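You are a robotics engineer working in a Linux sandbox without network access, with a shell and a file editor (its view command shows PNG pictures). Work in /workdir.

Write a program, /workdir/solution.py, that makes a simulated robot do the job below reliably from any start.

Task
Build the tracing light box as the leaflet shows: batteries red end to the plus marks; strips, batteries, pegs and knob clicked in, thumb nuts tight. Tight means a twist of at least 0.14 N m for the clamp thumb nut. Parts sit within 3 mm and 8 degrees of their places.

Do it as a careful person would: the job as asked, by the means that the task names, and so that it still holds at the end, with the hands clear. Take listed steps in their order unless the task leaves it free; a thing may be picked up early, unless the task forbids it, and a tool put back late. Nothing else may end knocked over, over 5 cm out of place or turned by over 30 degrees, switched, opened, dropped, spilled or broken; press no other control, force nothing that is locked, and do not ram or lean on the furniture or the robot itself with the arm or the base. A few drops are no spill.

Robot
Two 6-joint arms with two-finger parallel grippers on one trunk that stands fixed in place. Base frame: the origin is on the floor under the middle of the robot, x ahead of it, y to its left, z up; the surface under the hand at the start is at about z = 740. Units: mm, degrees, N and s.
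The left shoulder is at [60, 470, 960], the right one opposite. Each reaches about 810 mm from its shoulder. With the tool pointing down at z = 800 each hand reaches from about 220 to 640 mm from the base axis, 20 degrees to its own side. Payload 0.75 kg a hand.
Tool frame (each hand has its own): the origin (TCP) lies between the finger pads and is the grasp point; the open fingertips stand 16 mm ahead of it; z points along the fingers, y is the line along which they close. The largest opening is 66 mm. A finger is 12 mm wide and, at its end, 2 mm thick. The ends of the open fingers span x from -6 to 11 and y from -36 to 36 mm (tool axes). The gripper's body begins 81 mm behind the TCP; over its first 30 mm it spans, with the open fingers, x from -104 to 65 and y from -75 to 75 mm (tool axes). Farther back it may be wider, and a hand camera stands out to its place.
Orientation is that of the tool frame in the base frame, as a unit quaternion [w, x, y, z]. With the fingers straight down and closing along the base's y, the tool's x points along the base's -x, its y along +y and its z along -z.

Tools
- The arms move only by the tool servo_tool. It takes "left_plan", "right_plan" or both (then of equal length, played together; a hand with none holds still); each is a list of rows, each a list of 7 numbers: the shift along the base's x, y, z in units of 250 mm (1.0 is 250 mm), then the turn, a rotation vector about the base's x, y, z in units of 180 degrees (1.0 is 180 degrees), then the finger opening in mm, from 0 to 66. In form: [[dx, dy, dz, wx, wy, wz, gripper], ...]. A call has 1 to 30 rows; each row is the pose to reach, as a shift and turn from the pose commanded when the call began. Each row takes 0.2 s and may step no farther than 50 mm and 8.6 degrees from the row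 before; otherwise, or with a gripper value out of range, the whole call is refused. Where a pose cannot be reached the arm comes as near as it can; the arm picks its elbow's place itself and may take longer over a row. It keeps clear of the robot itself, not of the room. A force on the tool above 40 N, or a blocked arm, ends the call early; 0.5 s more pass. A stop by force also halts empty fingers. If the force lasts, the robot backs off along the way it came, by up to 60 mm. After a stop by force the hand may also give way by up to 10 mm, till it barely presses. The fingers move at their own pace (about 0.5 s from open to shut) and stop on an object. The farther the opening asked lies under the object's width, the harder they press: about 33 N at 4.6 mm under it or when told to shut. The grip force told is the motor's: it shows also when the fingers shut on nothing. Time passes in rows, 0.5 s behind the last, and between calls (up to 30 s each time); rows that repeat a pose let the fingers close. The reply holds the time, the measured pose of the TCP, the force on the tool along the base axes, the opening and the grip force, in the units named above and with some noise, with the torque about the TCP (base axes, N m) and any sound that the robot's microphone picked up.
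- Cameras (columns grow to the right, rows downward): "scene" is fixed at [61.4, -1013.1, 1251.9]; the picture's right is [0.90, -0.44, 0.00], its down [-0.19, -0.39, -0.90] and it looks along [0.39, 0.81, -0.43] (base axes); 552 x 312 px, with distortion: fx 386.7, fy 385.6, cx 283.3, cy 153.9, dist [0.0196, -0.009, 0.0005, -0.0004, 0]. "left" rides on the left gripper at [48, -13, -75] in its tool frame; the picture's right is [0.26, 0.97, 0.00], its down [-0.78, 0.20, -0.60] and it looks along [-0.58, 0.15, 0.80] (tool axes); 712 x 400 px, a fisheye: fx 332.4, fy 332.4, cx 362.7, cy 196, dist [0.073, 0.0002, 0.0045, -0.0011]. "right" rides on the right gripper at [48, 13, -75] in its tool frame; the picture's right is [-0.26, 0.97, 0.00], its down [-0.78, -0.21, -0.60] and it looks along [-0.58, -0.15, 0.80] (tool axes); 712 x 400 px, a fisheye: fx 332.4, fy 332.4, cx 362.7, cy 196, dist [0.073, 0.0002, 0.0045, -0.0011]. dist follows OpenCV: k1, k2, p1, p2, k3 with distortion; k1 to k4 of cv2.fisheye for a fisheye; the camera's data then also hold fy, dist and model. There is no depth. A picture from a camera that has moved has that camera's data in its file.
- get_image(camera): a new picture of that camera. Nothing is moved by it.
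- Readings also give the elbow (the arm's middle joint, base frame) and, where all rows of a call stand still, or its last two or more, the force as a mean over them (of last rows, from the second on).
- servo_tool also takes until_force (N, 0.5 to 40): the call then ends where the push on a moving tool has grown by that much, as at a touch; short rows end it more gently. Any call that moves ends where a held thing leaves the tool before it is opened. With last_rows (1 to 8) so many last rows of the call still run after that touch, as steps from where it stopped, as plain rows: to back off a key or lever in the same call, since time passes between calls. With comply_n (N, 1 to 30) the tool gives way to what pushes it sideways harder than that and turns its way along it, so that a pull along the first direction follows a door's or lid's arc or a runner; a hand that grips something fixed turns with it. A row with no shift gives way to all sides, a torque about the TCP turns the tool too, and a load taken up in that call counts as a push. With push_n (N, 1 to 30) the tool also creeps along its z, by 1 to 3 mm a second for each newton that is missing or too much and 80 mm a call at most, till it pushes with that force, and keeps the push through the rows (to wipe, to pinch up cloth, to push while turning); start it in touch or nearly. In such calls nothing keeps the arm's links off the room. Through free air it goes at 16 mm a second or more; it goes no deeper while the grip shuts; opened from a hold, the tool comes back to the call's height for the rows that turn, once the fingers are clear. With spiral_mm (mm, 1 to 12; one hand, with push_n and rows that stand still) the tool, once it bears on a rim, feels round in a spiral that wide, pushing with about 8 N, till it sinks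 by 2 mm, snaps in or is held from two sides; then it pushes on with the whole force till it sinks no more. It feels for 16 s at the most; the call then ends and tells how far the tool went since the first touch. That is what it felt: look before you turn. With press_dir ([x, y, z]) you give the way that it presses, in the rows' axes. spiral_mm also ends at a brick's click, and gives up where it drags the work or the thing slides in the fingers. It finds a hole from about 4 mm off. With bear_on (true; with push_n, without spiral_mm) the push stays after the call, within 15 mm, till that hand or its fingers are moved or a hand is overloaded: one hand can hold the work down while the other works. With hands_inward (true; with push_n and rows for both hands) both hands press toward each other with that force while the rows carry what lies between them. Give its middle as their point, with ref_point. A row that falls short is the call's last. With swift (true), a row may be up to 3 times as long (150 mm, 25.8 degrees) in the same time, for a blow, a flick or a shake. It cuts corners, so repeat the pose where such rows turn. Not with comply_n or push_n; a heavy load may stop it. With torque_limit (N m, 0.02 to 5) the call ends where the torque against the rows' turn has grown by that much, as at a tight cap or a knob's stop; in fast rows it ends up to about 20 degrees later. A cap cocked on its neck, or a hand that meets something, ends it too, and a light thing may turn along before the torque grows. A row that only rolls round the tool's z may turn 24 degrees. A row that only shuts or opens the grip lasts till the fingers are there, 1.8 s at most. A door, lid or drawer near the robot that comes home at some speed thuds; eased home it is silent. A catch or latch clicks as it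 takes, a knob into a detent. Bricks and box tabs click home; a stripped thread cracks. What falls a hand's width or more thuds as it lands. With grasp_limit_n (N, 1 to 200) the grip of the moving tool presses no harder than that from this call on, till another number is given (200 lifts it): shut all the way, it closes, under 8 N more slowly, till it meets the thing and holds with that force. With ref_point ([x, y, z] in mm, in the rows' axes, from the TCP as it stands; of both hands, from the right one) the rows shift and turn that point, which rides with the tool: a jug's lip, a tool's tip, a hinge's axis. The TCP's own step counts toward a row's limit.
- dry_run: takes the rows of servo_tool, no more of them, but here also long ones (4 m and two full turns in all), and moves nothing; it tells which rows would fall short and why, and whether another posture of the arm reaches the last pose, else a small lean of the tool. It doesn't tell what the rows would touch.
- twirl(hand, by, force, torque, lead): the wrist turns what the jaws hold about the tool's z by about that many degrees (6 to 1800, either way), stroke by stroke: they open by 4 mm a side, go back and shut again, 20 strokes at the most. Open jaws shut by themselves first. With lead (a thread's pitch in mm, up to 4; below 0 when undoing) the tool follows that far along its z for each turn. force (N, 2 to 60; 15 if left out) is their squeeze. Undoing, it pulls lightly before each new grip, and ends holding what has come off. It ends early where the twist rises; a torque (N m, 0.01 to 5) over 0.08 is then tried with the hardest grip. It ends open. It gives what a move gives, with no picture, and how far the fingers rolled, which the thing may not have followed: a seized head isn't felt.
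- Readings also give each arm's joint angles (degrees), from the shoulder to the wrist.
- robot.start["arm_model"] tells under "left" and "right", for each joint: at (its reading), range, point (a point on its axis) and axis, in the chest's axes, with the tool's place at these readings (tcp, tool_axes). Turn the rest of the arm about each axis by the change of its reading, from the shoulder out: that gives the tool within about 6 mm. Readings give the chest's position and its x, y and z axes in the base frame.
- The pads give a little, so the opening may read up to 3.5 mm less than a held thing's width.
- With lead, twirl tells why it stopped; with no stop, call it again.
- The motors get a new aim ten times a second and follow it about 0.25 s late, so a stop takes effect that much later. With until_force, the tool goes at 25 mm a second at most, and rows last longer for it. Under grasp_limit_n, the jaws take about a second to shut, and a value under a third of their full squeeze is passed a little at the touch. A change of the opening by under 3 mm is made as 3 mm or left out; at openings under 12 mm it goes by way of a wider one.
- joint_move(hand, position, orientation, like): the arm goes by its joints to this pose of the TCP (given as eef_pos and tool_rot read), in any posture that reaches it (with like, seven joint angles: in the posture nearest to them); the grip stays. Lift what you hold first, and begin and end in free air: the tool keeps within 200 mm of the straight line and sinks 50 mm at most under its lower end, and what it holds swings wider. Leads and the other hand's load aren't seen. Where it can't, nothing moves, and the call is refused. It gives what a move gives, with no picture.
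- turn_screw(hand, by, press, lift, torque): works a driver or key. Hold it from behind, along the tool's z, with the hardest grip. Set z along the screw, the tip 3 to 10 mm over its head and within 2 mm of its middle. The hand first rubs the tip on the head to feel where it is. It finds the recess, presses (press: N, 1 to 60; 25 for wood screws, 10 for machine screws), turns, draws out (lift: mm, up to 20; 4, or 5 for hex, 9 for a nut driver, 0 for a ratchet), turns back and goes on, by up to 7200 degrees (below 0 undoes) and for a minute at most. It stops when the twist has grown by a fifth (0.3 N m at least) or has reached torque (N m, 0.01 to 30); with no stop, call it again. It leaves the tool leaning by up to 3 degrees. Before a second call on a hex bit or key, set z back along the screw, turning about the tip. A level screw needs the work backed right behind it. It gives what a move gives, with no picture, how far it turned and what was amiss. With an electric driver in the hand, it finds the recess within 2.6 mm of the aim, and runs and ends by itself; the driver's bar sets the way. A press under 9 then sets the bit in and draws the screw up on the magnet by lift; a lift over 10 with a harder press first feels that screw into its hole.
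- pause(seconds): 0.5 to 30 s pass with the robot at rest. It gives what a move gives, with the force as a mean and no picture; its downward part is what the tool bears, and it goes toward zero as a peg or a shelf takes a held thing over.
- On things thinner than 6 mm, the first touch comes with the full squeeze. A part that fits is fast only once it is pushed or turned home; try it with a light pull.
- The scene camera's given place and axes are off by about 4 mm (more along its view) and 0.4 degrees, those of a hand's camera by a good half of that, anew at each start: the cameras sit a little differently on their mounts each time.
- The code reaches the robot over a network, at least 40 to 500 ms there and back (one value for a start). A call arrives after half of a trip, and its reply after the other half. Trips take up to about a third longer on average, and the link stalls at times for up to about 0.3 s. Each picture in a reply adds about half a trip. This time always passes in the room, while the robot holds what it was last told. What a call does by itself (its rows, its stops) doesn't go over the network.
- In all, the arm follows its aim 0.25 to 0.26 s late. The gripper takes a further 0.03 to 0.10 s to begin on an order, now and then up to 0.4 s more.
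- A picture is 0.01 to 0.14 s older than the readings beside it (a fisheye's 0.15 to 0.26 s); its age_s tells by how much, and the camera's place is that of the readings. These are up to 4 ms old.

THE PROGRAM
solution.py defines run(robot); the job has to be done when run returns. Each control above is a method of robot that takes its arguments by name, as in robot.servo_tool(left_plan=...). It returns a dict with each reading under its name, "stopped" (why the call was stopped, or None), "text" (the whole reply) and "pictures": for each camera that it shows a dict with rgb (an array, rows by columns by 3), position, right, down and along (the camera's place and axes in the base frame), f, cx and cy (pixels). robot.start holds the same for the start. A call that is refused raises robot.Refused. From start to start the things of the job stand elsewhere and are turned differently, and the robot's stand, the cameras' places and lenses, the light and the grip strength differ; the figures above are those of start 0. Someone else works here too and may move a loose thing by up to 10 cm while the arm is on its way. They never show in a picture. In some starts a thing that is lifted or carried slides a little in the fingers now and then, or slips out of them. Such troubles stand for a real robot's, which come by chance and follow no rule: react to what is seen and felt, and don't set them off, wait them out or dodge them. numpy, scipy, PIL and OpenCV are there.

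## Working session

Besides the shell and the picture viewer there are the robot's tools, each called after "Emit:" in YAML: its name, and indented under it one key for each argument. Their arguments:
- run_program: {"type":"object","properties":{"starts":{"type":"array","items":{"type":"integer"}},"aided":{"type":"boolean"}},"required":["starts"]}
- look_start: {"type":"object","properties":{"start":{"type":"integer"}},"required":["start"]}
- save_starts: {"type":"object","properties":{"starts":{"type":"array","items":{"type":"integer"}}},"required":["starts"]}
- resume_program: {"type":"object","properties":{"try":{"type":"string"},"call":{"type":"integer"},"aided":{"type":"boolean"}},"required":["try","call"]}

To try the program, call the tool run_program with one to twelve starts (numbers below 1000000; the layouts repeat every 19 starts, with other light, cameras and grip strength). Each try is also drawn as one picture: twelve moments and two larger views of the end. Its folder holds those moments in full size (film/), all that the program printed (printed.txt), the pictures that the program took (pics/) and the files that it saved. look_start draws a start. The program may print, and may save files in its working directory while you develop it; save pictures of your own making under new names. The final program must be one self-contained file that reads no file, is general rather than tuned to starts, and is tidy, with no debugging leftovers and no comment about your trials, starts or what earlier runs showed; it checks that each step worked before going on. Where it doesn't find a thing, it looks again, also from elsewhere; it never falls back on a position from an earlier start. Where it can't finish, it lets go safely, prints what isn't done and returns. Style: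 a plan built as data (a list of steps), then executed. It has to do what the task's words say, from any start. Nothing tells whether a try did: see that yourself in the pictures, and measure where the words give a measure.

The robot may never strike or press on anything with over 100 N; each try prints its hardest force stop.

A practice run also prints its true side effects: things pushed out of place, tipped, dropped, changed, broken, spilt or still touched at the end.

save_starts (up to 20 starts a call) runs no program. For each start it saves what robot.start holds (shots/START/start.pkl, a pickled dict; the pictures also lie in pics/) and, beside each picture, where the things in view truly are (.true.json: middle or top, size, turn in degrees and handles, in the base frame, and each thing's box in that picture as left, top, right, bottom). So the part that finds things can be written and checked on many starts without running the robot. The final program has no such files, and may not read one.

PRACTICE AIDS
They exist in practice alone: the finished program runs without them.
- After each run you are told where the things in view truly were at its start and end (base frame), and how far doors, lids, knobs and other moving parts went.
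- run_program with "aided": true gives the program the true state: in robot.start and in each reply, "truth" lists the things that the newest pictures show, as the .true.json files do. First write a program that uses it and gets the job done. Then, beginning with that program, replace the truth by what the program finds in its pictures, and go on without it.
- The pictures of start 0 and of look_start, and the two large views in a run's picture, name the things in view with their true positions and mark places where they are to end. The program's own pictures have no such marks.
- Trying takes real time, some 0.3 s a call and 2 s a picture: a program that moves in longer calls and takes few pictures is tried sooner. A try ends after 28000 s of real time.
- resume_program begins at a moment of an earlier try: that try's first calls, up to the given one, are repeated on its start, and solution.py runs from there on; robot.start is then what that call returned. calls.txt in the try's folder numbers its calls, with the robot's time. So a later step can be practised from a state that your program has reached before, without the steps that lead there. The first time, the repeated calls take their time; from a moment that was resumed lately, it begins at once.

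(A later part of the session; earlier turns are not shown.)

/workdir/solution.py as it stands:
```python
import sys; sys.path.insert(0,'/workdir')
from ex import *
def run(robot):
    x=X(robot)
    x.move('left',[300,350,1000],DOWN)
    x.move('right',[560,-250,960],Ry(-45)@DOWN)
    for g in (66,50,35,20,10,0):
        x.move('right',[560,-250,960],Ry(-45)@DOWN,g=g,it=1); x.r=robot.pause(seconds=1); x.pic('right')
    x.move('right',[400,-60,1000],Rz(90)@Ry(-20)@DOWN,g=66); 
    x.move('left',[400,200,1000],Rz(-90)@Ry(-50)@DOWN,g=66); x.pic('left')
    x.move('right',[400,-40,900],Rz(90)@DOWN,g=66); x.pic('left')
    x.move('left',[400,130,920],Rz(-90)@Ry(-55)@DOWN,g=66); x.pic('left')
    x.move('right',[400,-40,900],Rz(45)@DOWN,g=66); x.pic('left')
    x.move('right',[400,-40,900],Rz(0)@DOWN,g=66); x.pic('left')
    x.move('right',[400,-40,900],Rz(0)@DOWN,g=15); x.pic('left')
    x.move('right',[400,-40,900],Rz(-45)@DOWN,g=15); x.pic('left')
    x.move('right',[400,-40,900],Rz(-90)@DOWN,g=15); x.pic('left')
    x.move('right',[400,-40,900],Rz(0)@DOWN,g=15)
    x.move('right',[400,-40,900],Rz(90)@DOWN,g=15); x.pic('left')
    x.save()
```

View /workdir/v/a.png

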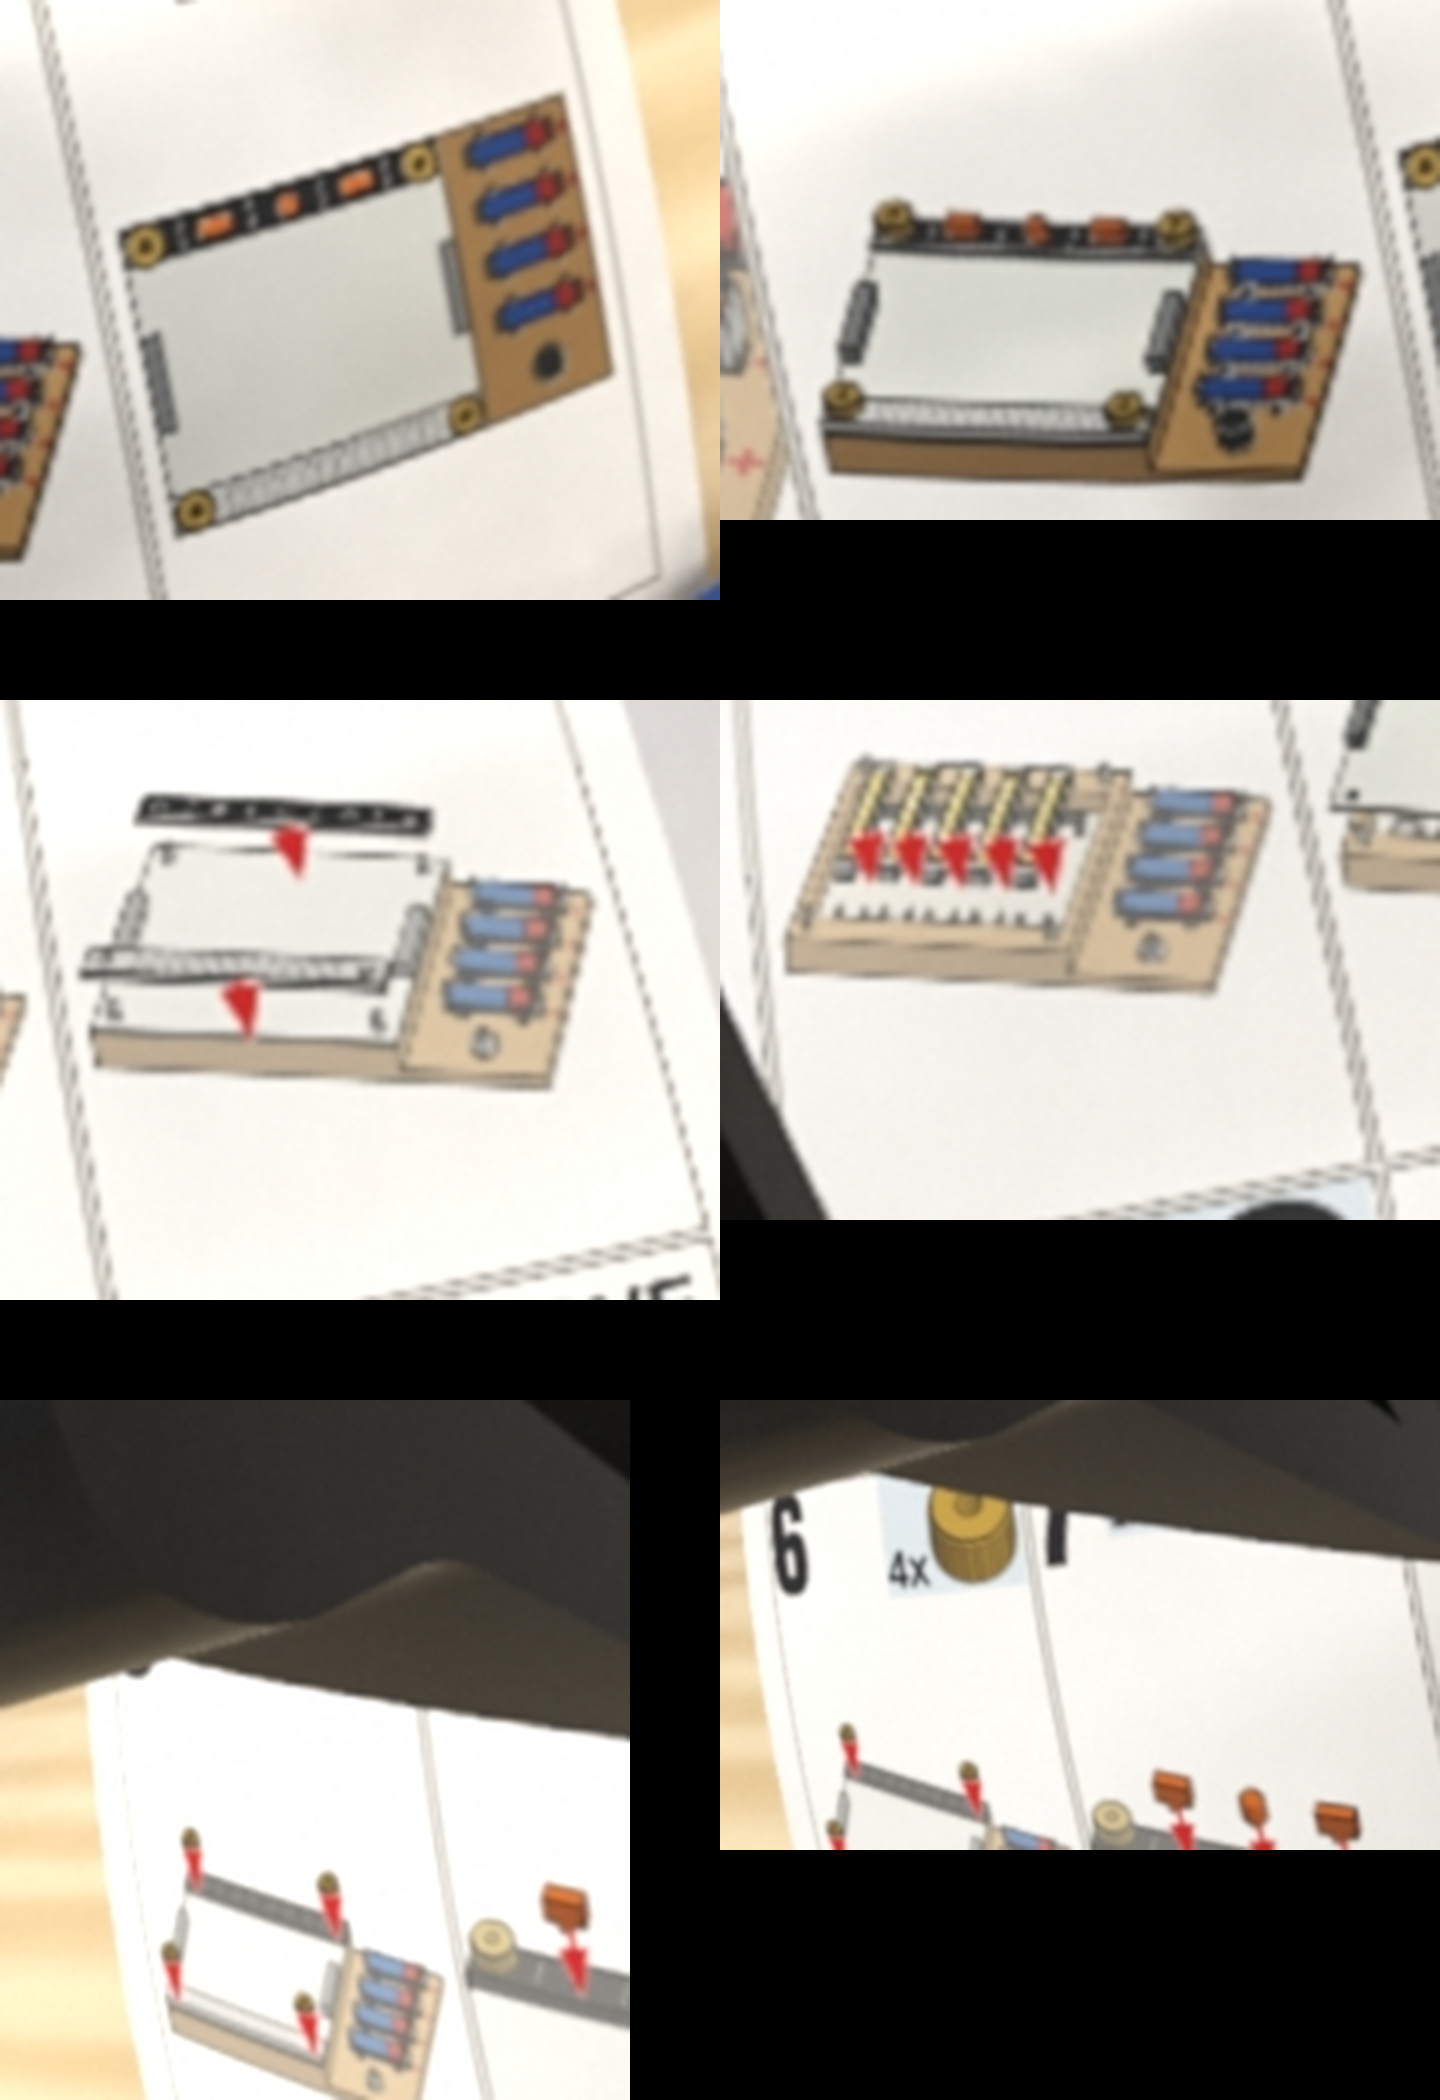

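```bash
cd /workdir; ls; cat src/a_base.py src/b_shape.py
```

```text
C0.pkl
P.json
__pycache__
boxfit.py
build.py
ex.py
fing.py
geo.py
grid.py
kin0.py
kinfit.py
lib.py
mont.py
o1.py
pics
poses.pkl
runs
shots
solution.py
src
start0
t1.py
t2.py
tt.py
tt2.py
v
zoom.py
import itertools
from dataclasses import dataclass, field

import cv2
import numpy as np
from scipy import ndimage
from scipy.spatial.transform import Rotation

# ----------------------------------------------------------------------------------------------
# Rigid motions (4 x 4 matrices; mm and degrees)
# ----------------------------------------------------------------------------------------------

X, Y, Z = np.eye(3)


class Trouble(Exception):
    """A step did not work out."""


def norm(v):
    return float(np.linalg.norm(v))


def unit(v):
    v = np.asarray(v, float)
    return v / np.maximum(np.linalg.norm(v, axis=-1, keepdims=True), 1e-12)


def rot(axis, degrees):
    return turn_matrix(unit(axis) * degrees)


def turn_matrix(vector):
    return cv2.Rodrigues(np.radians(np.asarray(vector, float)))[0]


def turn_vector(matrix):
    return np.degrees(Rotation.from_matrix(matrix[:3, :3]).as_rotvec())


def pose(place=(0, 0, 0), axes=np.eye(3)):
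    T = np.eye(4)
    T[:3, :3], T[:3, 3] = axes, place
    return T


def inv(T):
    return pose(-T[:3, :3].T @ T[:3, 3], T[:3, :3].T)


def apply(T, points):
    return np.asarray(points, float) @ T[:3, :3].T + T[:3, 3]


def moved(T, step):
    """T shifted by step[:3] and turned about its own origin by step[3:], in the outer axes."""
    return pose(T[:3, 3] + step[:3], turn_matrix(step[3:]) @ T[:3, :3])


def shifted(T, shift):
    return pose(T[:3, 3] + shift, T[:3, :3])


def gap(A, B):
    """The step that takes A to B."""
    return np.r_[B[:3, 3] - A[:3, 3], turn_vector(B[:3, :3] @ A[:3, :3].T)]


def angle(a, b):
    return float(np.degrees(np.arccos(np.clip(unit(a) @ unit(b), -1, 1))))


def heading(v):
    return float(np.degrees(np.arctan2(v[1], v[0])))


def frame(z, x):
    """Axes with the given z, and with x as near to the given one as can be."""
    z = unit(z)
    y = unit(np.cross(z, x))
    return np.column_stack([np.cross(y, z), y, z])
# ----------------------------------------------------------------------------------------------
# Shapes made of blocks and rods
# ----------------------------------------------------------------------------------------------

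COLOURS = dict(mat=(95, 145, 120), wood=(225, 175, 115), table=(240, 215, 165), white=(240, 240, 238),
               black=(48, 48, 52), steel=(165, 160, 155), brass=(185, 155, 50), blue=(60, 100, 200),
               red=(185, 35, 35), orange=(230, 120, 50), grey=(130, 130, 136), led=(240, 220, 70),
               hole=(14, 14, 14), alloy=(205, 207, 210))
PAINT = {name: i for i, name in enumerate(COLOURS)}
PALETTE = np.array(list(COLOURS.values()), float)
ALONG_X = rot(Y, 90)


def block(xs, ys, zs, paint, axes=np.eye(3)):
    ends = np.array([xs, ys, zs], float)
    return False, ends.mean(1), np.abs(ends[:, 1] - ends[:, 0]) / 2, axes, PAINT[paint]


def rod(x, y, zs, radius, paint):
    return True, np.array([x, y, np.mean(zs)]), np.array([radius, radius, abs(zs[1] - zs[0]) / 2]), np.eye(3), PAINT[paint]


def span(middle, width):
    return middle - width / 2, middle + width / 2


class Shape:
    """Solids in a frame of their own, with points on their edges and on their skin."""

    def __init__(self, solids, step=1.5):
        self.solids = solids
        self.round, self.middle, self.half, self.axes, self.paint = (np.array(a) for a in zip(*solids))
        marks = []
        for k, (is_round, _, half, _, _) in enumerate(solids):
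            if is_round:
                a = np.linspace(0, 2 * np.pi, max(12, int(2 * np.pi * half[0] / min(step, 1.0))), endpoint=False)
                for end in (-1, 1):
                    marks += [(k, np.cos(t), np.sin(t), end, -np.sin(t), np.cos(t), 0) for t in a]
                continue
            for i in np.flatnonzero(half > 0.7):
                count = int(np.clip(2 * half[i] / step, 1, 260))
                for s, t in itertools.product((-1, 1), repeat=2):
                    marks += [(k, *np.roll([u, s, t], i), *np.eye(3)[i])
                              for u in (np.arange(count) + 0.5) / count * 2 - 1]
        self.marks = np.array(marks)

    def edges(self, eye):
        """Solid, scaled place and direction of points on the edges and outlines seen from eye."""
        marks = [self.marks]
        for k in np.flatnonzero(self.round & (self.half[:, 2] > 1.2)):
            e = (eye - self.middle[k]) @ self.axes[k]
            if np.hypot(e[0], e[1]) > 1.2 * self.half[k, 0]:
                spread = np.arccos(self.half[k, 0] / np.hypot(e[0], e[1]))
                count = int(2 * self.half[k, 2])
                for a in np.arctan2(e[1], e[0]) + np.array([-spread, spread]):
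                    marks.append([(k, np.cos(a), np.sin(a), u, 0, 0, 1)
                                  for u in (np.arange(count) + 0.5) / count * 2 - 1])
        marks = np.vstack(marks)
        k = marks[:, 0].astype(int)
        return k, marks[:, 1:4], np.einsum("nij,nj->ni", self.axes[k], marks[:, 4:])

    def points(self, k, scaled):
        return self.middle[k] + np.einsum("nij,nj->ni", self.axes[k], scaled * self.half[k])


class Scene:
    """Shapes at their poses, for rays and distances."""

    def __init__(self, bodies):
        self.first = np.cumsum([0] + [len(shape.round) for shape, _ in bodies])
        self.body = np.repeat(np.arange(len(bodies)), np.diff(self.first))
        self.round = np.concatenate([shape.round for shape, _ in bodies])
        self.half = np.concatenate([shape.half for shape, _ in bodies])
        self.paint = np.concatenate([shape.paint for shape, _ in bodies])
        self.middle = np.concatenate([apply(T, shape.middle) for shape, T in bodies])
        self.axes = np.concatenate([T[:3, :3] @ shape.axes for shape, T in bodies])
        self.radius = np.linalg.norm(self.half, axis=1)

    def cast(self, eye, rays):
        """Depth, solid (-1 for none) and surface normal where the rays first hit."""
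        to = self.middle - eye
        ray, k = np.nonzero((to * to).sum(1) - (rays @ to.T) ** 2 < self.radius ** 2)
        o = np.einsum("ki,kij->kj", -to, self.axes)[k]
        d = np.einsum("ni,nij->nj", rays[ray], self.axes[k]) + 1e-12
        t = np.stack([(-self.half[k] - o) / d, (self.half[k] - o) / d])
        near, far = t.min(0), t.max(0)
        is_round = self.round[k]
        a, b = (d[:, :2] ** 2).sum(1), (o[:, :2] * d[:, :2]).sum(1)
        root = b * b - a * ((o[:, :2] ** 2).sum(1) - self.half[k, 0] ** 2)
        near[is_round, 0] = np.where(root > 0, (-b - np.sqrt(np.abs(root))) / a, np.inf)[is_round]
        far[is_round, 0] = ((-b + np.sqrt(np.abs(root))) / a)[is_round]
        near[is_round, 1], far[is_round, 1] = -np.inf, np.inf
        enter = near.max(1)
        hits = np.flatnonzero((enter < far.min(1)) & (enter > 0))
        hits = hits[np.argsort(-enter[hits])]
        face = near[hits].argmax(1)
        local = -np.sign(d[hits]) * np.eye(3)[face]
        wall = is_round[hits] & (face == 0)
        local[wall] = unit((o + d * np.minimum(enter, 1e6)[:, None])[hits][wall] * (1, 1, 0))
        depth, solid, normal = np.full(len(rays), 1e6), np.full(len(rays), -1), np.tile(Z, (len(rays), 1))
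        depth[ray[hits]], solid[ray[hits]] = enter[hits], k[hits]
        normal[ray[hits]] = np.einsum("nij,nj->ni", self.axes[k[hits]], local)
        return depth, solid, normal

    def looks(self, solid, normal):
        """The colours expected of those hits."""
        paint = np.where(solid < 0, PAINT["table"], self.paint[solid])
        return paint, PALETTE[paint] * (0.72 + 0.28 * np.maximum(normal[:, 2:], -0.5))

    def distance(self, points, within=25.0):
        """Each point's distance to the nearest solid (negative inside), capped at within."""
        apart = (points ** 2).sum(1)[:, None] - 2 * points @ self.middle.T + (self.middle ** 2).sum(1)
        i, k = np.nonzero(apart < (self.radius + within) ** 2)
        local = np.einsum("ni,nij->nj", points[i] - self.middle[k], self.axes[k])
        out = np.abs(local) - self.half[k]
        is_round = self.round[k]
        out[is_round, 0] = (np.hypot(local[:, 0], local[:, 1]) - self.half[k, 0])[is_round]
        out[is_round, 1] = -1e3
        result = np.full(len(points), within)
        np.minimum.at(result, i, np.linalg.norm(np.maximum(out, 0), axis=1) + np.minimum(out.max(1), 0))
        return result
```

```bash
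cd /workdir; cat src/c_arm.py src/d_see.py; cat build.py lib.py
```

```text
# ----------------------------------------------------------------------------------------------
# The arms and the grippers
# ----------------------------------------------------------------------------------------------

SIDE = dict(left=-1, right=1)
UPPER_ARM, FOREARM, WRIST_TO_TCP = np.array([59.55, 0, 300]), 300.0, 199.8
JOINT_LOW = np.array([-175, -104, 11.3, -175, -105, -175])
JOINT_HIGH = np.array([175, 70, 178, 175, 126, 175])
DOWN = np.diag([-1.0, 1.0, -1.0])
TIP = np.array([3.8, 0, 16])
FINGER_EDGES = np.array([[(-1.0, 0, 16), (-21, 5.44, -40)], [(-1, 0, 15.75), (8, 0.15, 16.2)],
                         [(8.58, 2.1, 16), (17.94, 21.47, -30)]])


def shoulder(side):
    return np.array([60.0, -470.0 * SIDE[side], 960.0])


def links(side, joints):
    """Tool pose, elbow, wrist and the six joint axes for these joint angles."""
    s = SIDE[side]
    waist = rot(Z, s * joints[0])
    upper = waist @ rot(Y, joints[1])
    fore = upper @ rot(Y, joints[2])
    rolled = fore @ rot(Z, s * joints[3])
    tool = rolled @ rot(Y, joints[4]) @ rot(Z, s * joints[5])
    elbow = shoulder(side) + upper @ UPPER_ARM
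    wrist = elbow + FOREARM * fore[:, 2]
    axes = np.array([s * Z, waist[:, 1], waist[:, 1], s * fore[:, 2], rolled[:, 1], s * tool[:, 2]])
    return pose(wrist + WRIST_TO_TCP * tool[:, 2], tool), elbow, wrist, axes


def jacobian(side, joints):
    """The tool's step (mm, degrees) for one degree of each joint."""
    tool, elbow, wrist, axes = links(side, joints)
    pivots = np.array([shoulder(side), shoulder(side), elbow, wrist, wrist, wrist])
    return np.vstack([np.radians(np.cross(axes, tool[:3, 3] - pivots)).T, axes.T])


def stretch(side, tool):
    """The distance from the shoulder to the wrist."""
    return norm(tool[:3, 3] - WRIST_TO_TCP * tool[:3, 2] - shoulder(side))


def postures(side, tool):
    """The joint angles, elbow up, that give this tool pose; they may lie outside the joints' ranges."""
    s, upper = SIDE[side], norm(UPPER_ARM)
    w = tool[:3, 3] - WRIST_TO_TCP * tool[:3, 2] - shoulder(side)
    cosine = (w @ w - upper ** 2 - FOREARM ** 2) / (2 * upper * FOREARM)
    if abs(cosine) > 1:
        return []
    bend, crank = np.arccos(cosine), np.arctan2(UPPER_ARM[0], UPPER_ARM[2])
    lean = np.arctan2(np.hypot(w[0], w[1]), w[2]) - np.arctan2(FOREARM * np.sin(bend), upper + FOREARM * cosine)
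    arm = np.array([s * heading(w), np.degrees(lean - crank), np.degrees(bend + crank)])
    m = (rot(Z, s * arm[0]) @ rot(Y, arm[1] + arm[2])).T @ tool[:3, :3]
    pitch = np.degrees(np.arccos(np.clip(m[2, 2], -1, 1)))
    return [np.r_[arm, s * heading(f * m[:2, 2]), f * pitch, s * heading((-f * m[2, 0], f * m[2, 1]))] for f in (1, -1)]


def camera_mount(side):
    s = SIDE[side]
    axes = np.array([[-0.256 * s, -0.7756, -0.577], [0.9667, -0.2052 * s, -0.153 * s], [0, -0.597, 0.8022]])
    u, _, v = np.linalg.svd(axes)
    return pose((48, 12.7 * s, -75.4), u @ v)


def finger_rings(depths):
    """The corners of the finger on the tool's +y side, when shut, at these distances behind its tip."""
    d = np.asarray(depths, float)[:, None]
    back, front, inner, outer = -1 - 0.357 * d, 8.6 + 0.205 * d, 0.097 * d, np.minimum(2.1 + 0.42 * d, 25.5)
    return np.stack([np.c_[x, y, 16 - d] for x, y in ((back, inner), (front, inner), (front, outer), (back, outer))], 1)


def knuckle():
    a = np.radians(np.arange(-90, 91, 15))
    return np.array([(x, y, z) for x, z in zip(19.5 + 11 * np.cos(a), -52 + 11 * np.sin(a)) for y in (6, 12, 19, 25.5)])


def both_fingers(points, opening):
    one = points.reshape(-1, 3) + (0, opening / 2, 0)
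    return one, one * (1, -1, 1)


def finger_mask(picture, mount, opening):
    """Where the picture is free of the hand's own fingers."""
    base = np.array([(x, y, z) for x in np.linspace(-25, 22, 9) for y in (6, 17, 29) for z in (-50, -60, -68, -75)])
    mask = np.zeros(picture.rgb.shape[:2], np.uint8)
    for piece in (finger_rings(np.linspace(0, 30, 6)), finger_rings(np.linspace(30, 66, 6)), knuckle(), base):
        for points in both_fingers(piece, opening):
            cv2.fillConvexPoly(mask, cv2.convexHull(np.round(picture.pixel(apply(inv(mount), points))).astype(np.int32)), 1)
    return cv2.dilate(mask, np.ones((7, 7), np.uint8)) == 0


def skin(xs, ys, zs, step=9.0):
    axes = [np.linspace(a, b, int(abs(b - a) / step) + 2) for a, b in (xs, ys, zs)]
    return np.array([p for p in itertools.product(*axes) if any(v in ends for v, ends in zip(p, (xs, ys, zs)))])


def _finger_skin():
    rings = finger_rings([0, 2, 4, 6.5, 9, 12, 16, 21, 27, 34, 42, 51, 60, 70])
    sides = [rings + (np.roll(rings, -1, 1) - rings) * u for u in (0, 0.25, 0.5, 0.75)]
    return np.vstack([np.reshape(sides, (-1, 3)), knuckle()[::3]])


FINGER_SKIN = _finger_skin()
BODY_SKIN = np.vstack([skin((-32, 24), (-75, 75), (-81, -115)), skin((-28, 28), (-26, 26), (-115, -215), 16),
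                       skin((-104, -50), (-24, 24), (-105, -155), 12), skin((42, 65), (-24, 24), (-73, -97))])


def hand_skin(opening):
    """Points all over the gripper, in the tool frame."""
    return np.vstack([*both_fingers(FINGER_SKIN, opening), BODY_SKIN])
# ----------------------------------------------------------------------------------------------
# Pictures, and fitting shapes to the edges in them
# ----------------------------------------------------------------------------------------------

class Picture:
    """One fisheye picture. self.pose is the camera's pose as best known."""

    def __init__(self, data):
        self.rgb = np.asarray(data["rgb"])
        self.image = cv2.GaussianBlur(self.rgb.astype(np.float32), (0, 0), 0.7)
        self.focal = np.array([data["f"], data.get("fy", data["f"])], float)
        self.centre = np.array([data["cx"], data["cy"]], float)
        self.lens = np.array(data["dist"], float)
        u, _, v = np.linalg.svd(np.column_stack([data["right"], data["down"], data["along"]]))
        self.told = pose(data["position"], u @ v)
        self.pose = self.told
        self.free = np.ones(self.rgb.shape[:2], bool)

    def _bend(self, theta):
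        t, k = theta * theta, self.lens
        return 1 + t * (k[0] + t * (k[1] + t * (k[2] + t * k[3])))

    def pixel(self, q):
        """Pixels of points given in the camera's frame."""
        r = np.hypot(q[..., 0], q[..., 1]) + 1e-12
        theta = np.minimum(np.arctan2(r, q[..., 2]), 1.7)
        return q[..., :2] * (theta * self._bend(theta) / r)[..., None] * self.focal + self.centre

    def project(self, points):
        return self.pixel((np.asarray(points, float) - self.pose[:3, 3]) @ self.pose[:3, :3])

    def rays(self, pixels):
        m = (np.asarray(pixels, float) - self.centre) / self.focal
        theta = r = np.linalg.norm(m, axis=-1) + 1e-12
        for _ in range(6):
            theta = r / self._bend(theta)
        return np.concatenate([m * (np.sin(theta) / r)[..., None], np.cos(theta)[..., None]], -1) @ self.pose[:3, :3].T

    def on_level(self, pixels, height):
        rays = self.rays(pixels)
        return self.pose[:3, 3] + rays * ((height - self.pose[2, 3]) / np.minimum(rays[..., 2], -1e-3))[..., None]

    def shows(self, pixels, border=2):
        """Whether the pixels lie in the picture and not on the hand's own fingers."""
        rows, columns = self.free.shape
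        u, v = np.round(pixels[..., 0]).astype(int), np.round(pixels[..., 1]).astype(int)
        inside = (u >= border) & (u < columns - border) & (v >= border) & (v < rows - border)
        return inside & self.free[np.clip(v, 0, rows - 1), np.clip(u, 0, columns - 1)]

    def colours(self, pixels):
        pixels = np.asarray(pixels, np.float32)
        grid = pixels.reshape(len(pixels), -1, 2)
        if not grid.size:
            return np.zeros(pixels.shape[:-1] + (3,))
        found = cv2.remap(self.image, grid[..., 0], grid[..., 1], cv2.INTER_CUBIC, borderMode=cv2.BORDER_REPLICATE)
        return found.reshape(pixels.shape[:-1] + (3,))


class Edges:
    """Points on the visible edges of one body of a scene, and the edges found near each in a picture."""

    PEAKS = 4

    def __init__(self, picture, bodies, index, reach, lines=None, spacing=4):
        self.picture = picture
        shape, T = bodies[index]
        scene, eye = Scene(bodies), picture.pose[:3, 3]
        solid, scaled, tangent = shape.edges(apply(inv(T), eye))
        local = shape.points(solid, scaled)
        if lines is not None:
            local, tangent = np.vstack([local, lines[0]]), np.vstack([tangent, lines[1]])
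            solid, scaled = np.r_[solid, np.full(len(lines[0]), -1)], np.vstack([scaled, lines[0]])
        points = apply(T, local)
        pixels = picture.project(points)
        keep = np.flatnonzero(picture.shows(pixels))
        run = picture.project(points[keep] + 0.2 * tangent[keep] @ T[:3, :3].T) - pixels[keep]
        normal = unit(run)[:, ::-1] * (1, -1)
        cell = np.c_[pixels[keep] // spacing, solid[keep], np.round(normal * 1.5)].astype(np.int64)
        first = np.unique(cell @ (1, 1000, 10 ** 6, 10 ** 10, 10 ** 11), return_index=True)[1]
        keep, normal = keep[first], normal[first]
        points, pixels, solid = points[keep], pixels[keep], solid[keep]
        line = solid < 0
        distance = np.linalg.norm(points - eye, axis=1)
        sides = []
        for side in (-1, 1):
            depth, hit, facing = scene.cast(eye, picture.rays(pixels + side * normal * np.where(line, 3, 1.3)[:, None]))
            sides.append((depth, hit, *scene.looks(hit, facing)))
        (_, hit0, paint0, colour0), (_, hit1, paint1, colour1) = sides
        own = solid + scene.first[index]
        hidden = scene.cast(eye, unit(points - eye))[0] < distance - 0.6
        change = colour1 - colour0
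        strong = np.linalg.norm(change, axis=1) > 28
        shiny = (paint0 == PAINT["steel"]) | (paint1 == PAINT["steel"])
        step_edge = ((hit0 == own) | (hit1 == own)) & strong & ~shiny
        good = ~hidden & np.where(line, (paint0 == PAINT["mat"]) & (paint1 == PAINT["mat"]), step_edge)
        self.local, self.solid, self.scaled = local[keep][good], solid[good], scaled[keep][good]
        self.pixels, self.normal, self.line = pixels[good], normal[good], line[good]
        self.crease = (paint0 == paint1)[good] & ~self.line
        self._search(colour0[good], colour1[good], reach)

    def _search(self, before, after, reach):
        steps = np.arange(-reach - 3, reach + 3.01, 0.5)
        pixels = self.pixels[:, None] + steps[:, None] * self.normal[:, None]
        seen = self.picture.colours(pixels) if len(pixels) else np.zeros((0, len(steps), 3))
        change = seen[:, 7:-3] - seen[:, 3:-7]
        size = np.linalg.norm(change, axis=2)
        level = seen[:, 5:-5].mean(2) + 25
        along = np.einsum("nsc,nc->ns", change, unit(after - before))
        hue = [np.linalg.norm(chroma(found) - chroma(wanted)[:, None], axis=2)
               for found, wanted in ((seen[:, :-10], before), (seen[:, 10:], after))]
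        shiny_side = np.einsum("nsc,nc->ns", seen[:, 10:] - seen[:, :-10], unit(chroma(after) - chroma(before)))
        tinted = np.linalg.norm(chroma(after) - chroma(before), axis=1) > 0.15
        turned = tinted[:, None] & (np.einsum("nsc,nc->ns", chroma(seen[:, 10:]) - chroma(seen[:, :-10]),
                                              unit(chroma(after) - chroma(before))) > 0.08)
        response = np.where(turned | self.crease[:, None], size, np.maximum(along, 0))
        quality = np.minimum(response / level / 0.22, 1) * np.exp(-(hue[0] ** 2 + hue[1] ** 2) / 0.1)
        quality[self.crease] *= 0.6
        grey = seen.mean(2)
        ridge = grey[:, 5:-5] - (grey[:, :-10] + grey[:, 10:]) / 2
        lopsided = np.abs(grey[:, :-10] - grey[:, 10:])
        response[self.line] = ridge[self.line]
        quality[self.line] = (np.clip((ridge - 0.5 * lopsided) / level / 0.035, 0, 1)
                              * np.exp(-(hue[0] ** 2 + hue[1] ** 2) / 0.05))[self.line]
        quality *= self.picture.shows(pixels[:, 5:-5])
        left, middle, right = response[:, :-2], response[:, 1:-1], response[:, 2:]
        wide = ndimage.maximum_filter1d(response, 7, axis=1)[:, 1:-1]
        score = np.where(middle >= wide, quality[:, 1:-1], 0)
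        offset = steps[6:-6] + 0.25 * np.clip((left - right) / np.minimum(left - 2 * middle + right, -1e-6), -1, 1)
        best = np.argsort(-score, axis=1)[:, :self.PEAKS]
        self.offset, self.quality = np.take_along_axis(offset, best, 1), np.take_along_axis(score, best, 1)

    def across(self, T):
        """How far across the edge each point moves when the body has the pose T."""
        return ((self.picture.project(apply(T, self.local)) - self.pixels) * self.normal).sum(1)

    def slopes(self, T):
        here = self.across(T)
        return np.column_stack([(self.across(moved(T, 0.01 * e)) - here) / 0.01 for e in np.eye(6)])


def chroma(rgb):
    return (rgb + 12) / (rgb + 12).sum(-1, keepdims=True) * np.sqrt(3)


def settle(slopes, offset, quality, stiffness, pull, starts, scales):
    """From each start, the step that best lays the points on found edges; the best of them, with its information."""
    x = starts
    for scale in scales:
        miss = offset - (x @ slopes.T)[..., None]
        like = quality * np.exp(-0.5 * (miss / scale) ** 2)
        share = like / (like.sum(2, keepdims=True) + 0.15)
        weight = share.sum(2) / (scale ** 2 * 3)
        aim = (share * offset).sum(2) / (scale ** 2 * 3)
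        information = (slopes.T * weight[:, None]) @ slopes
        x = np.linalg.solve(information + stiffness, (aim @ slopes + stiffness @ pull)[..., None])[..., 0]
    miss = offset - (x @ slopes.T)[..., None]
    like = (quality * np.exp(-0.5 * (miss / max(scales[-1], 0.9)) ** 2)).max(2)
    best = np.argmax(like.sum(1) - 0.5 * np.einsum("ki,ij,kj->k", x - pull, stiffness, x - pull))
    return x[best], information[best], like[best]


@dataclass
class Fit:
    pose: np.ndarray
    match: float
    count: int
    information: np.ndarray
    edges: list = field(default_factory=list)


def fit_body(views, shape, guess, spread, reaches=(10, 4), lines=None, tries=24):
    """Fits a shape to views, each a picture with the other bodies in it. spread: the guess's 6 x 6 covariance."""
    stiffness, T = np.linalg.inv(spread), guess
    chance = np.random.default_rng(0)
    fit = Fit(guess, 0.0, 0, np.zeros((6, 6)))
    for n, reach in enumerate(reaches):
        found = [Edges(picture, [(shape, T)] + others, 0, reach, lines, 4 if reach < 12 else 7)
                 for picture, others in views]
        if sum(len(e.local) for e in found) < 8:
            return Fit(guess, 0.0, 0, np.zeros((6, 6)))
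        starts = np.zeros((1, 6))
        if n == 0:
            starts = np.vstack([starts, chance.multivariate_normal(np.zeros(6), spread, tries)])
        scales = np.r_[np.geomspace(max(reach / 3, 1.2), 1.0, 6), 0.7, 0.6]
        step, information, like = settle(np.vstack([e.slopes(T) for e in found]), np.vstack([e.offset for e in found]),
                                         np.vstack([e.quality for e in found]), stiffness, gap(T, guess), starts, scales)
        T = moved(T, step)
        fit = Fit(T, float(like.mean()), len(like), information, found)
    return fit
import glob,sys
def source(upto='z'):
    return '\n\n'.join(open(f).read().rstrip()+'\n' for f in sorted(glob.glob('/workdir/src/*.py')) if f.split('/')[-1][0]<=upto)
if __name__=='__main__':
    s=source()
    for f in sys.argv[1:]: s+='\n\n'+open(f).read()
    open('/workdir/solution.py','w').write(s)
    compile(s,'solution.py','exec')
import sys; sys.path.insert(0,'/workdir')
import build,pickle,time
open('/tmp/_all.py','w').write(build.source())
exec(compile(build.source(),'/tmp/_all.py','exec'))
np.set_printoptions(precision=2,suppress=True,linewidth=170)
def save(f,im): cv2.imwrite(f,np.ascontiguousarray(im[...,::-1]))
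def tile(ims,cols,f='/workdir/v/a.png'):
    h=max(i.shape[0] for i in ims);w=max(i.shape[1] for i in ims)
    W=np.zeros((h*((len(ims)+cols-1)//cols),w*cols,3),np.uint8)
    for k,i in enumerate(ims): W[k//cols*h:k//cols*h+i.shape[0],k%cols*w:k%cols*w+i.shape[1]]=i
    save(f,W)
def wire(pic,bodies,k=2,crop=None,which=None,text=None,col=(255,0,255)):
    im=cv2.resize(pic.rgb,None,fx=k,fy=k,interpolation=cv2.INTER_CUBIC); sc=Scene(bodies); eye=pic.pose[:3,3]
    for n,(s,T) in enumerate(bodies):
        if which is not None and n not in which: continue
        so,u,t=s.edges(apply(inv(T),eye)); P=apply(T,s.points(so,u)); px=pic.project(P); ok=pic.shows(px); P=P[ok];px=px[ok]
        if not len(P): continue
        ok=sc.cast(eye,unit(P-eye))[0]>np.linalg.norm(P-eye,axis=1)-.6
        q=np.round((px[ok]+.5)*k-.5).astype(int); im[q[:,1],q[:,0]]=col
        if k>=3: im[q[:,1]+1,q[:,0]]=col; im[q[:,1],q[:,0]+1]=col
    if crop is not None: im=im[max(0,int(crop[1]*k)):int(crop[3]*k),max(0,int(crop[0]*k)):int(crop[2]*k)].copy()
    if text: cv2.putText(im,text,(3,12),0,.45,(255,0,0),1)
    return im
def oldpic(c):
    p=Picture(dict(rgb=c.rgb,f=c.f[0],fy=c.f[1],cx=c.c[0],cy=c.c[1],dist=c.k,right=c.R0[:,0],down=c.R0[:,1],along=c.R0[:,2],position=c.t0))
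    p.pose=pose(c.t+[0,10,0],c.R); p.hand=c.name; p.r=c.r
    return p
```

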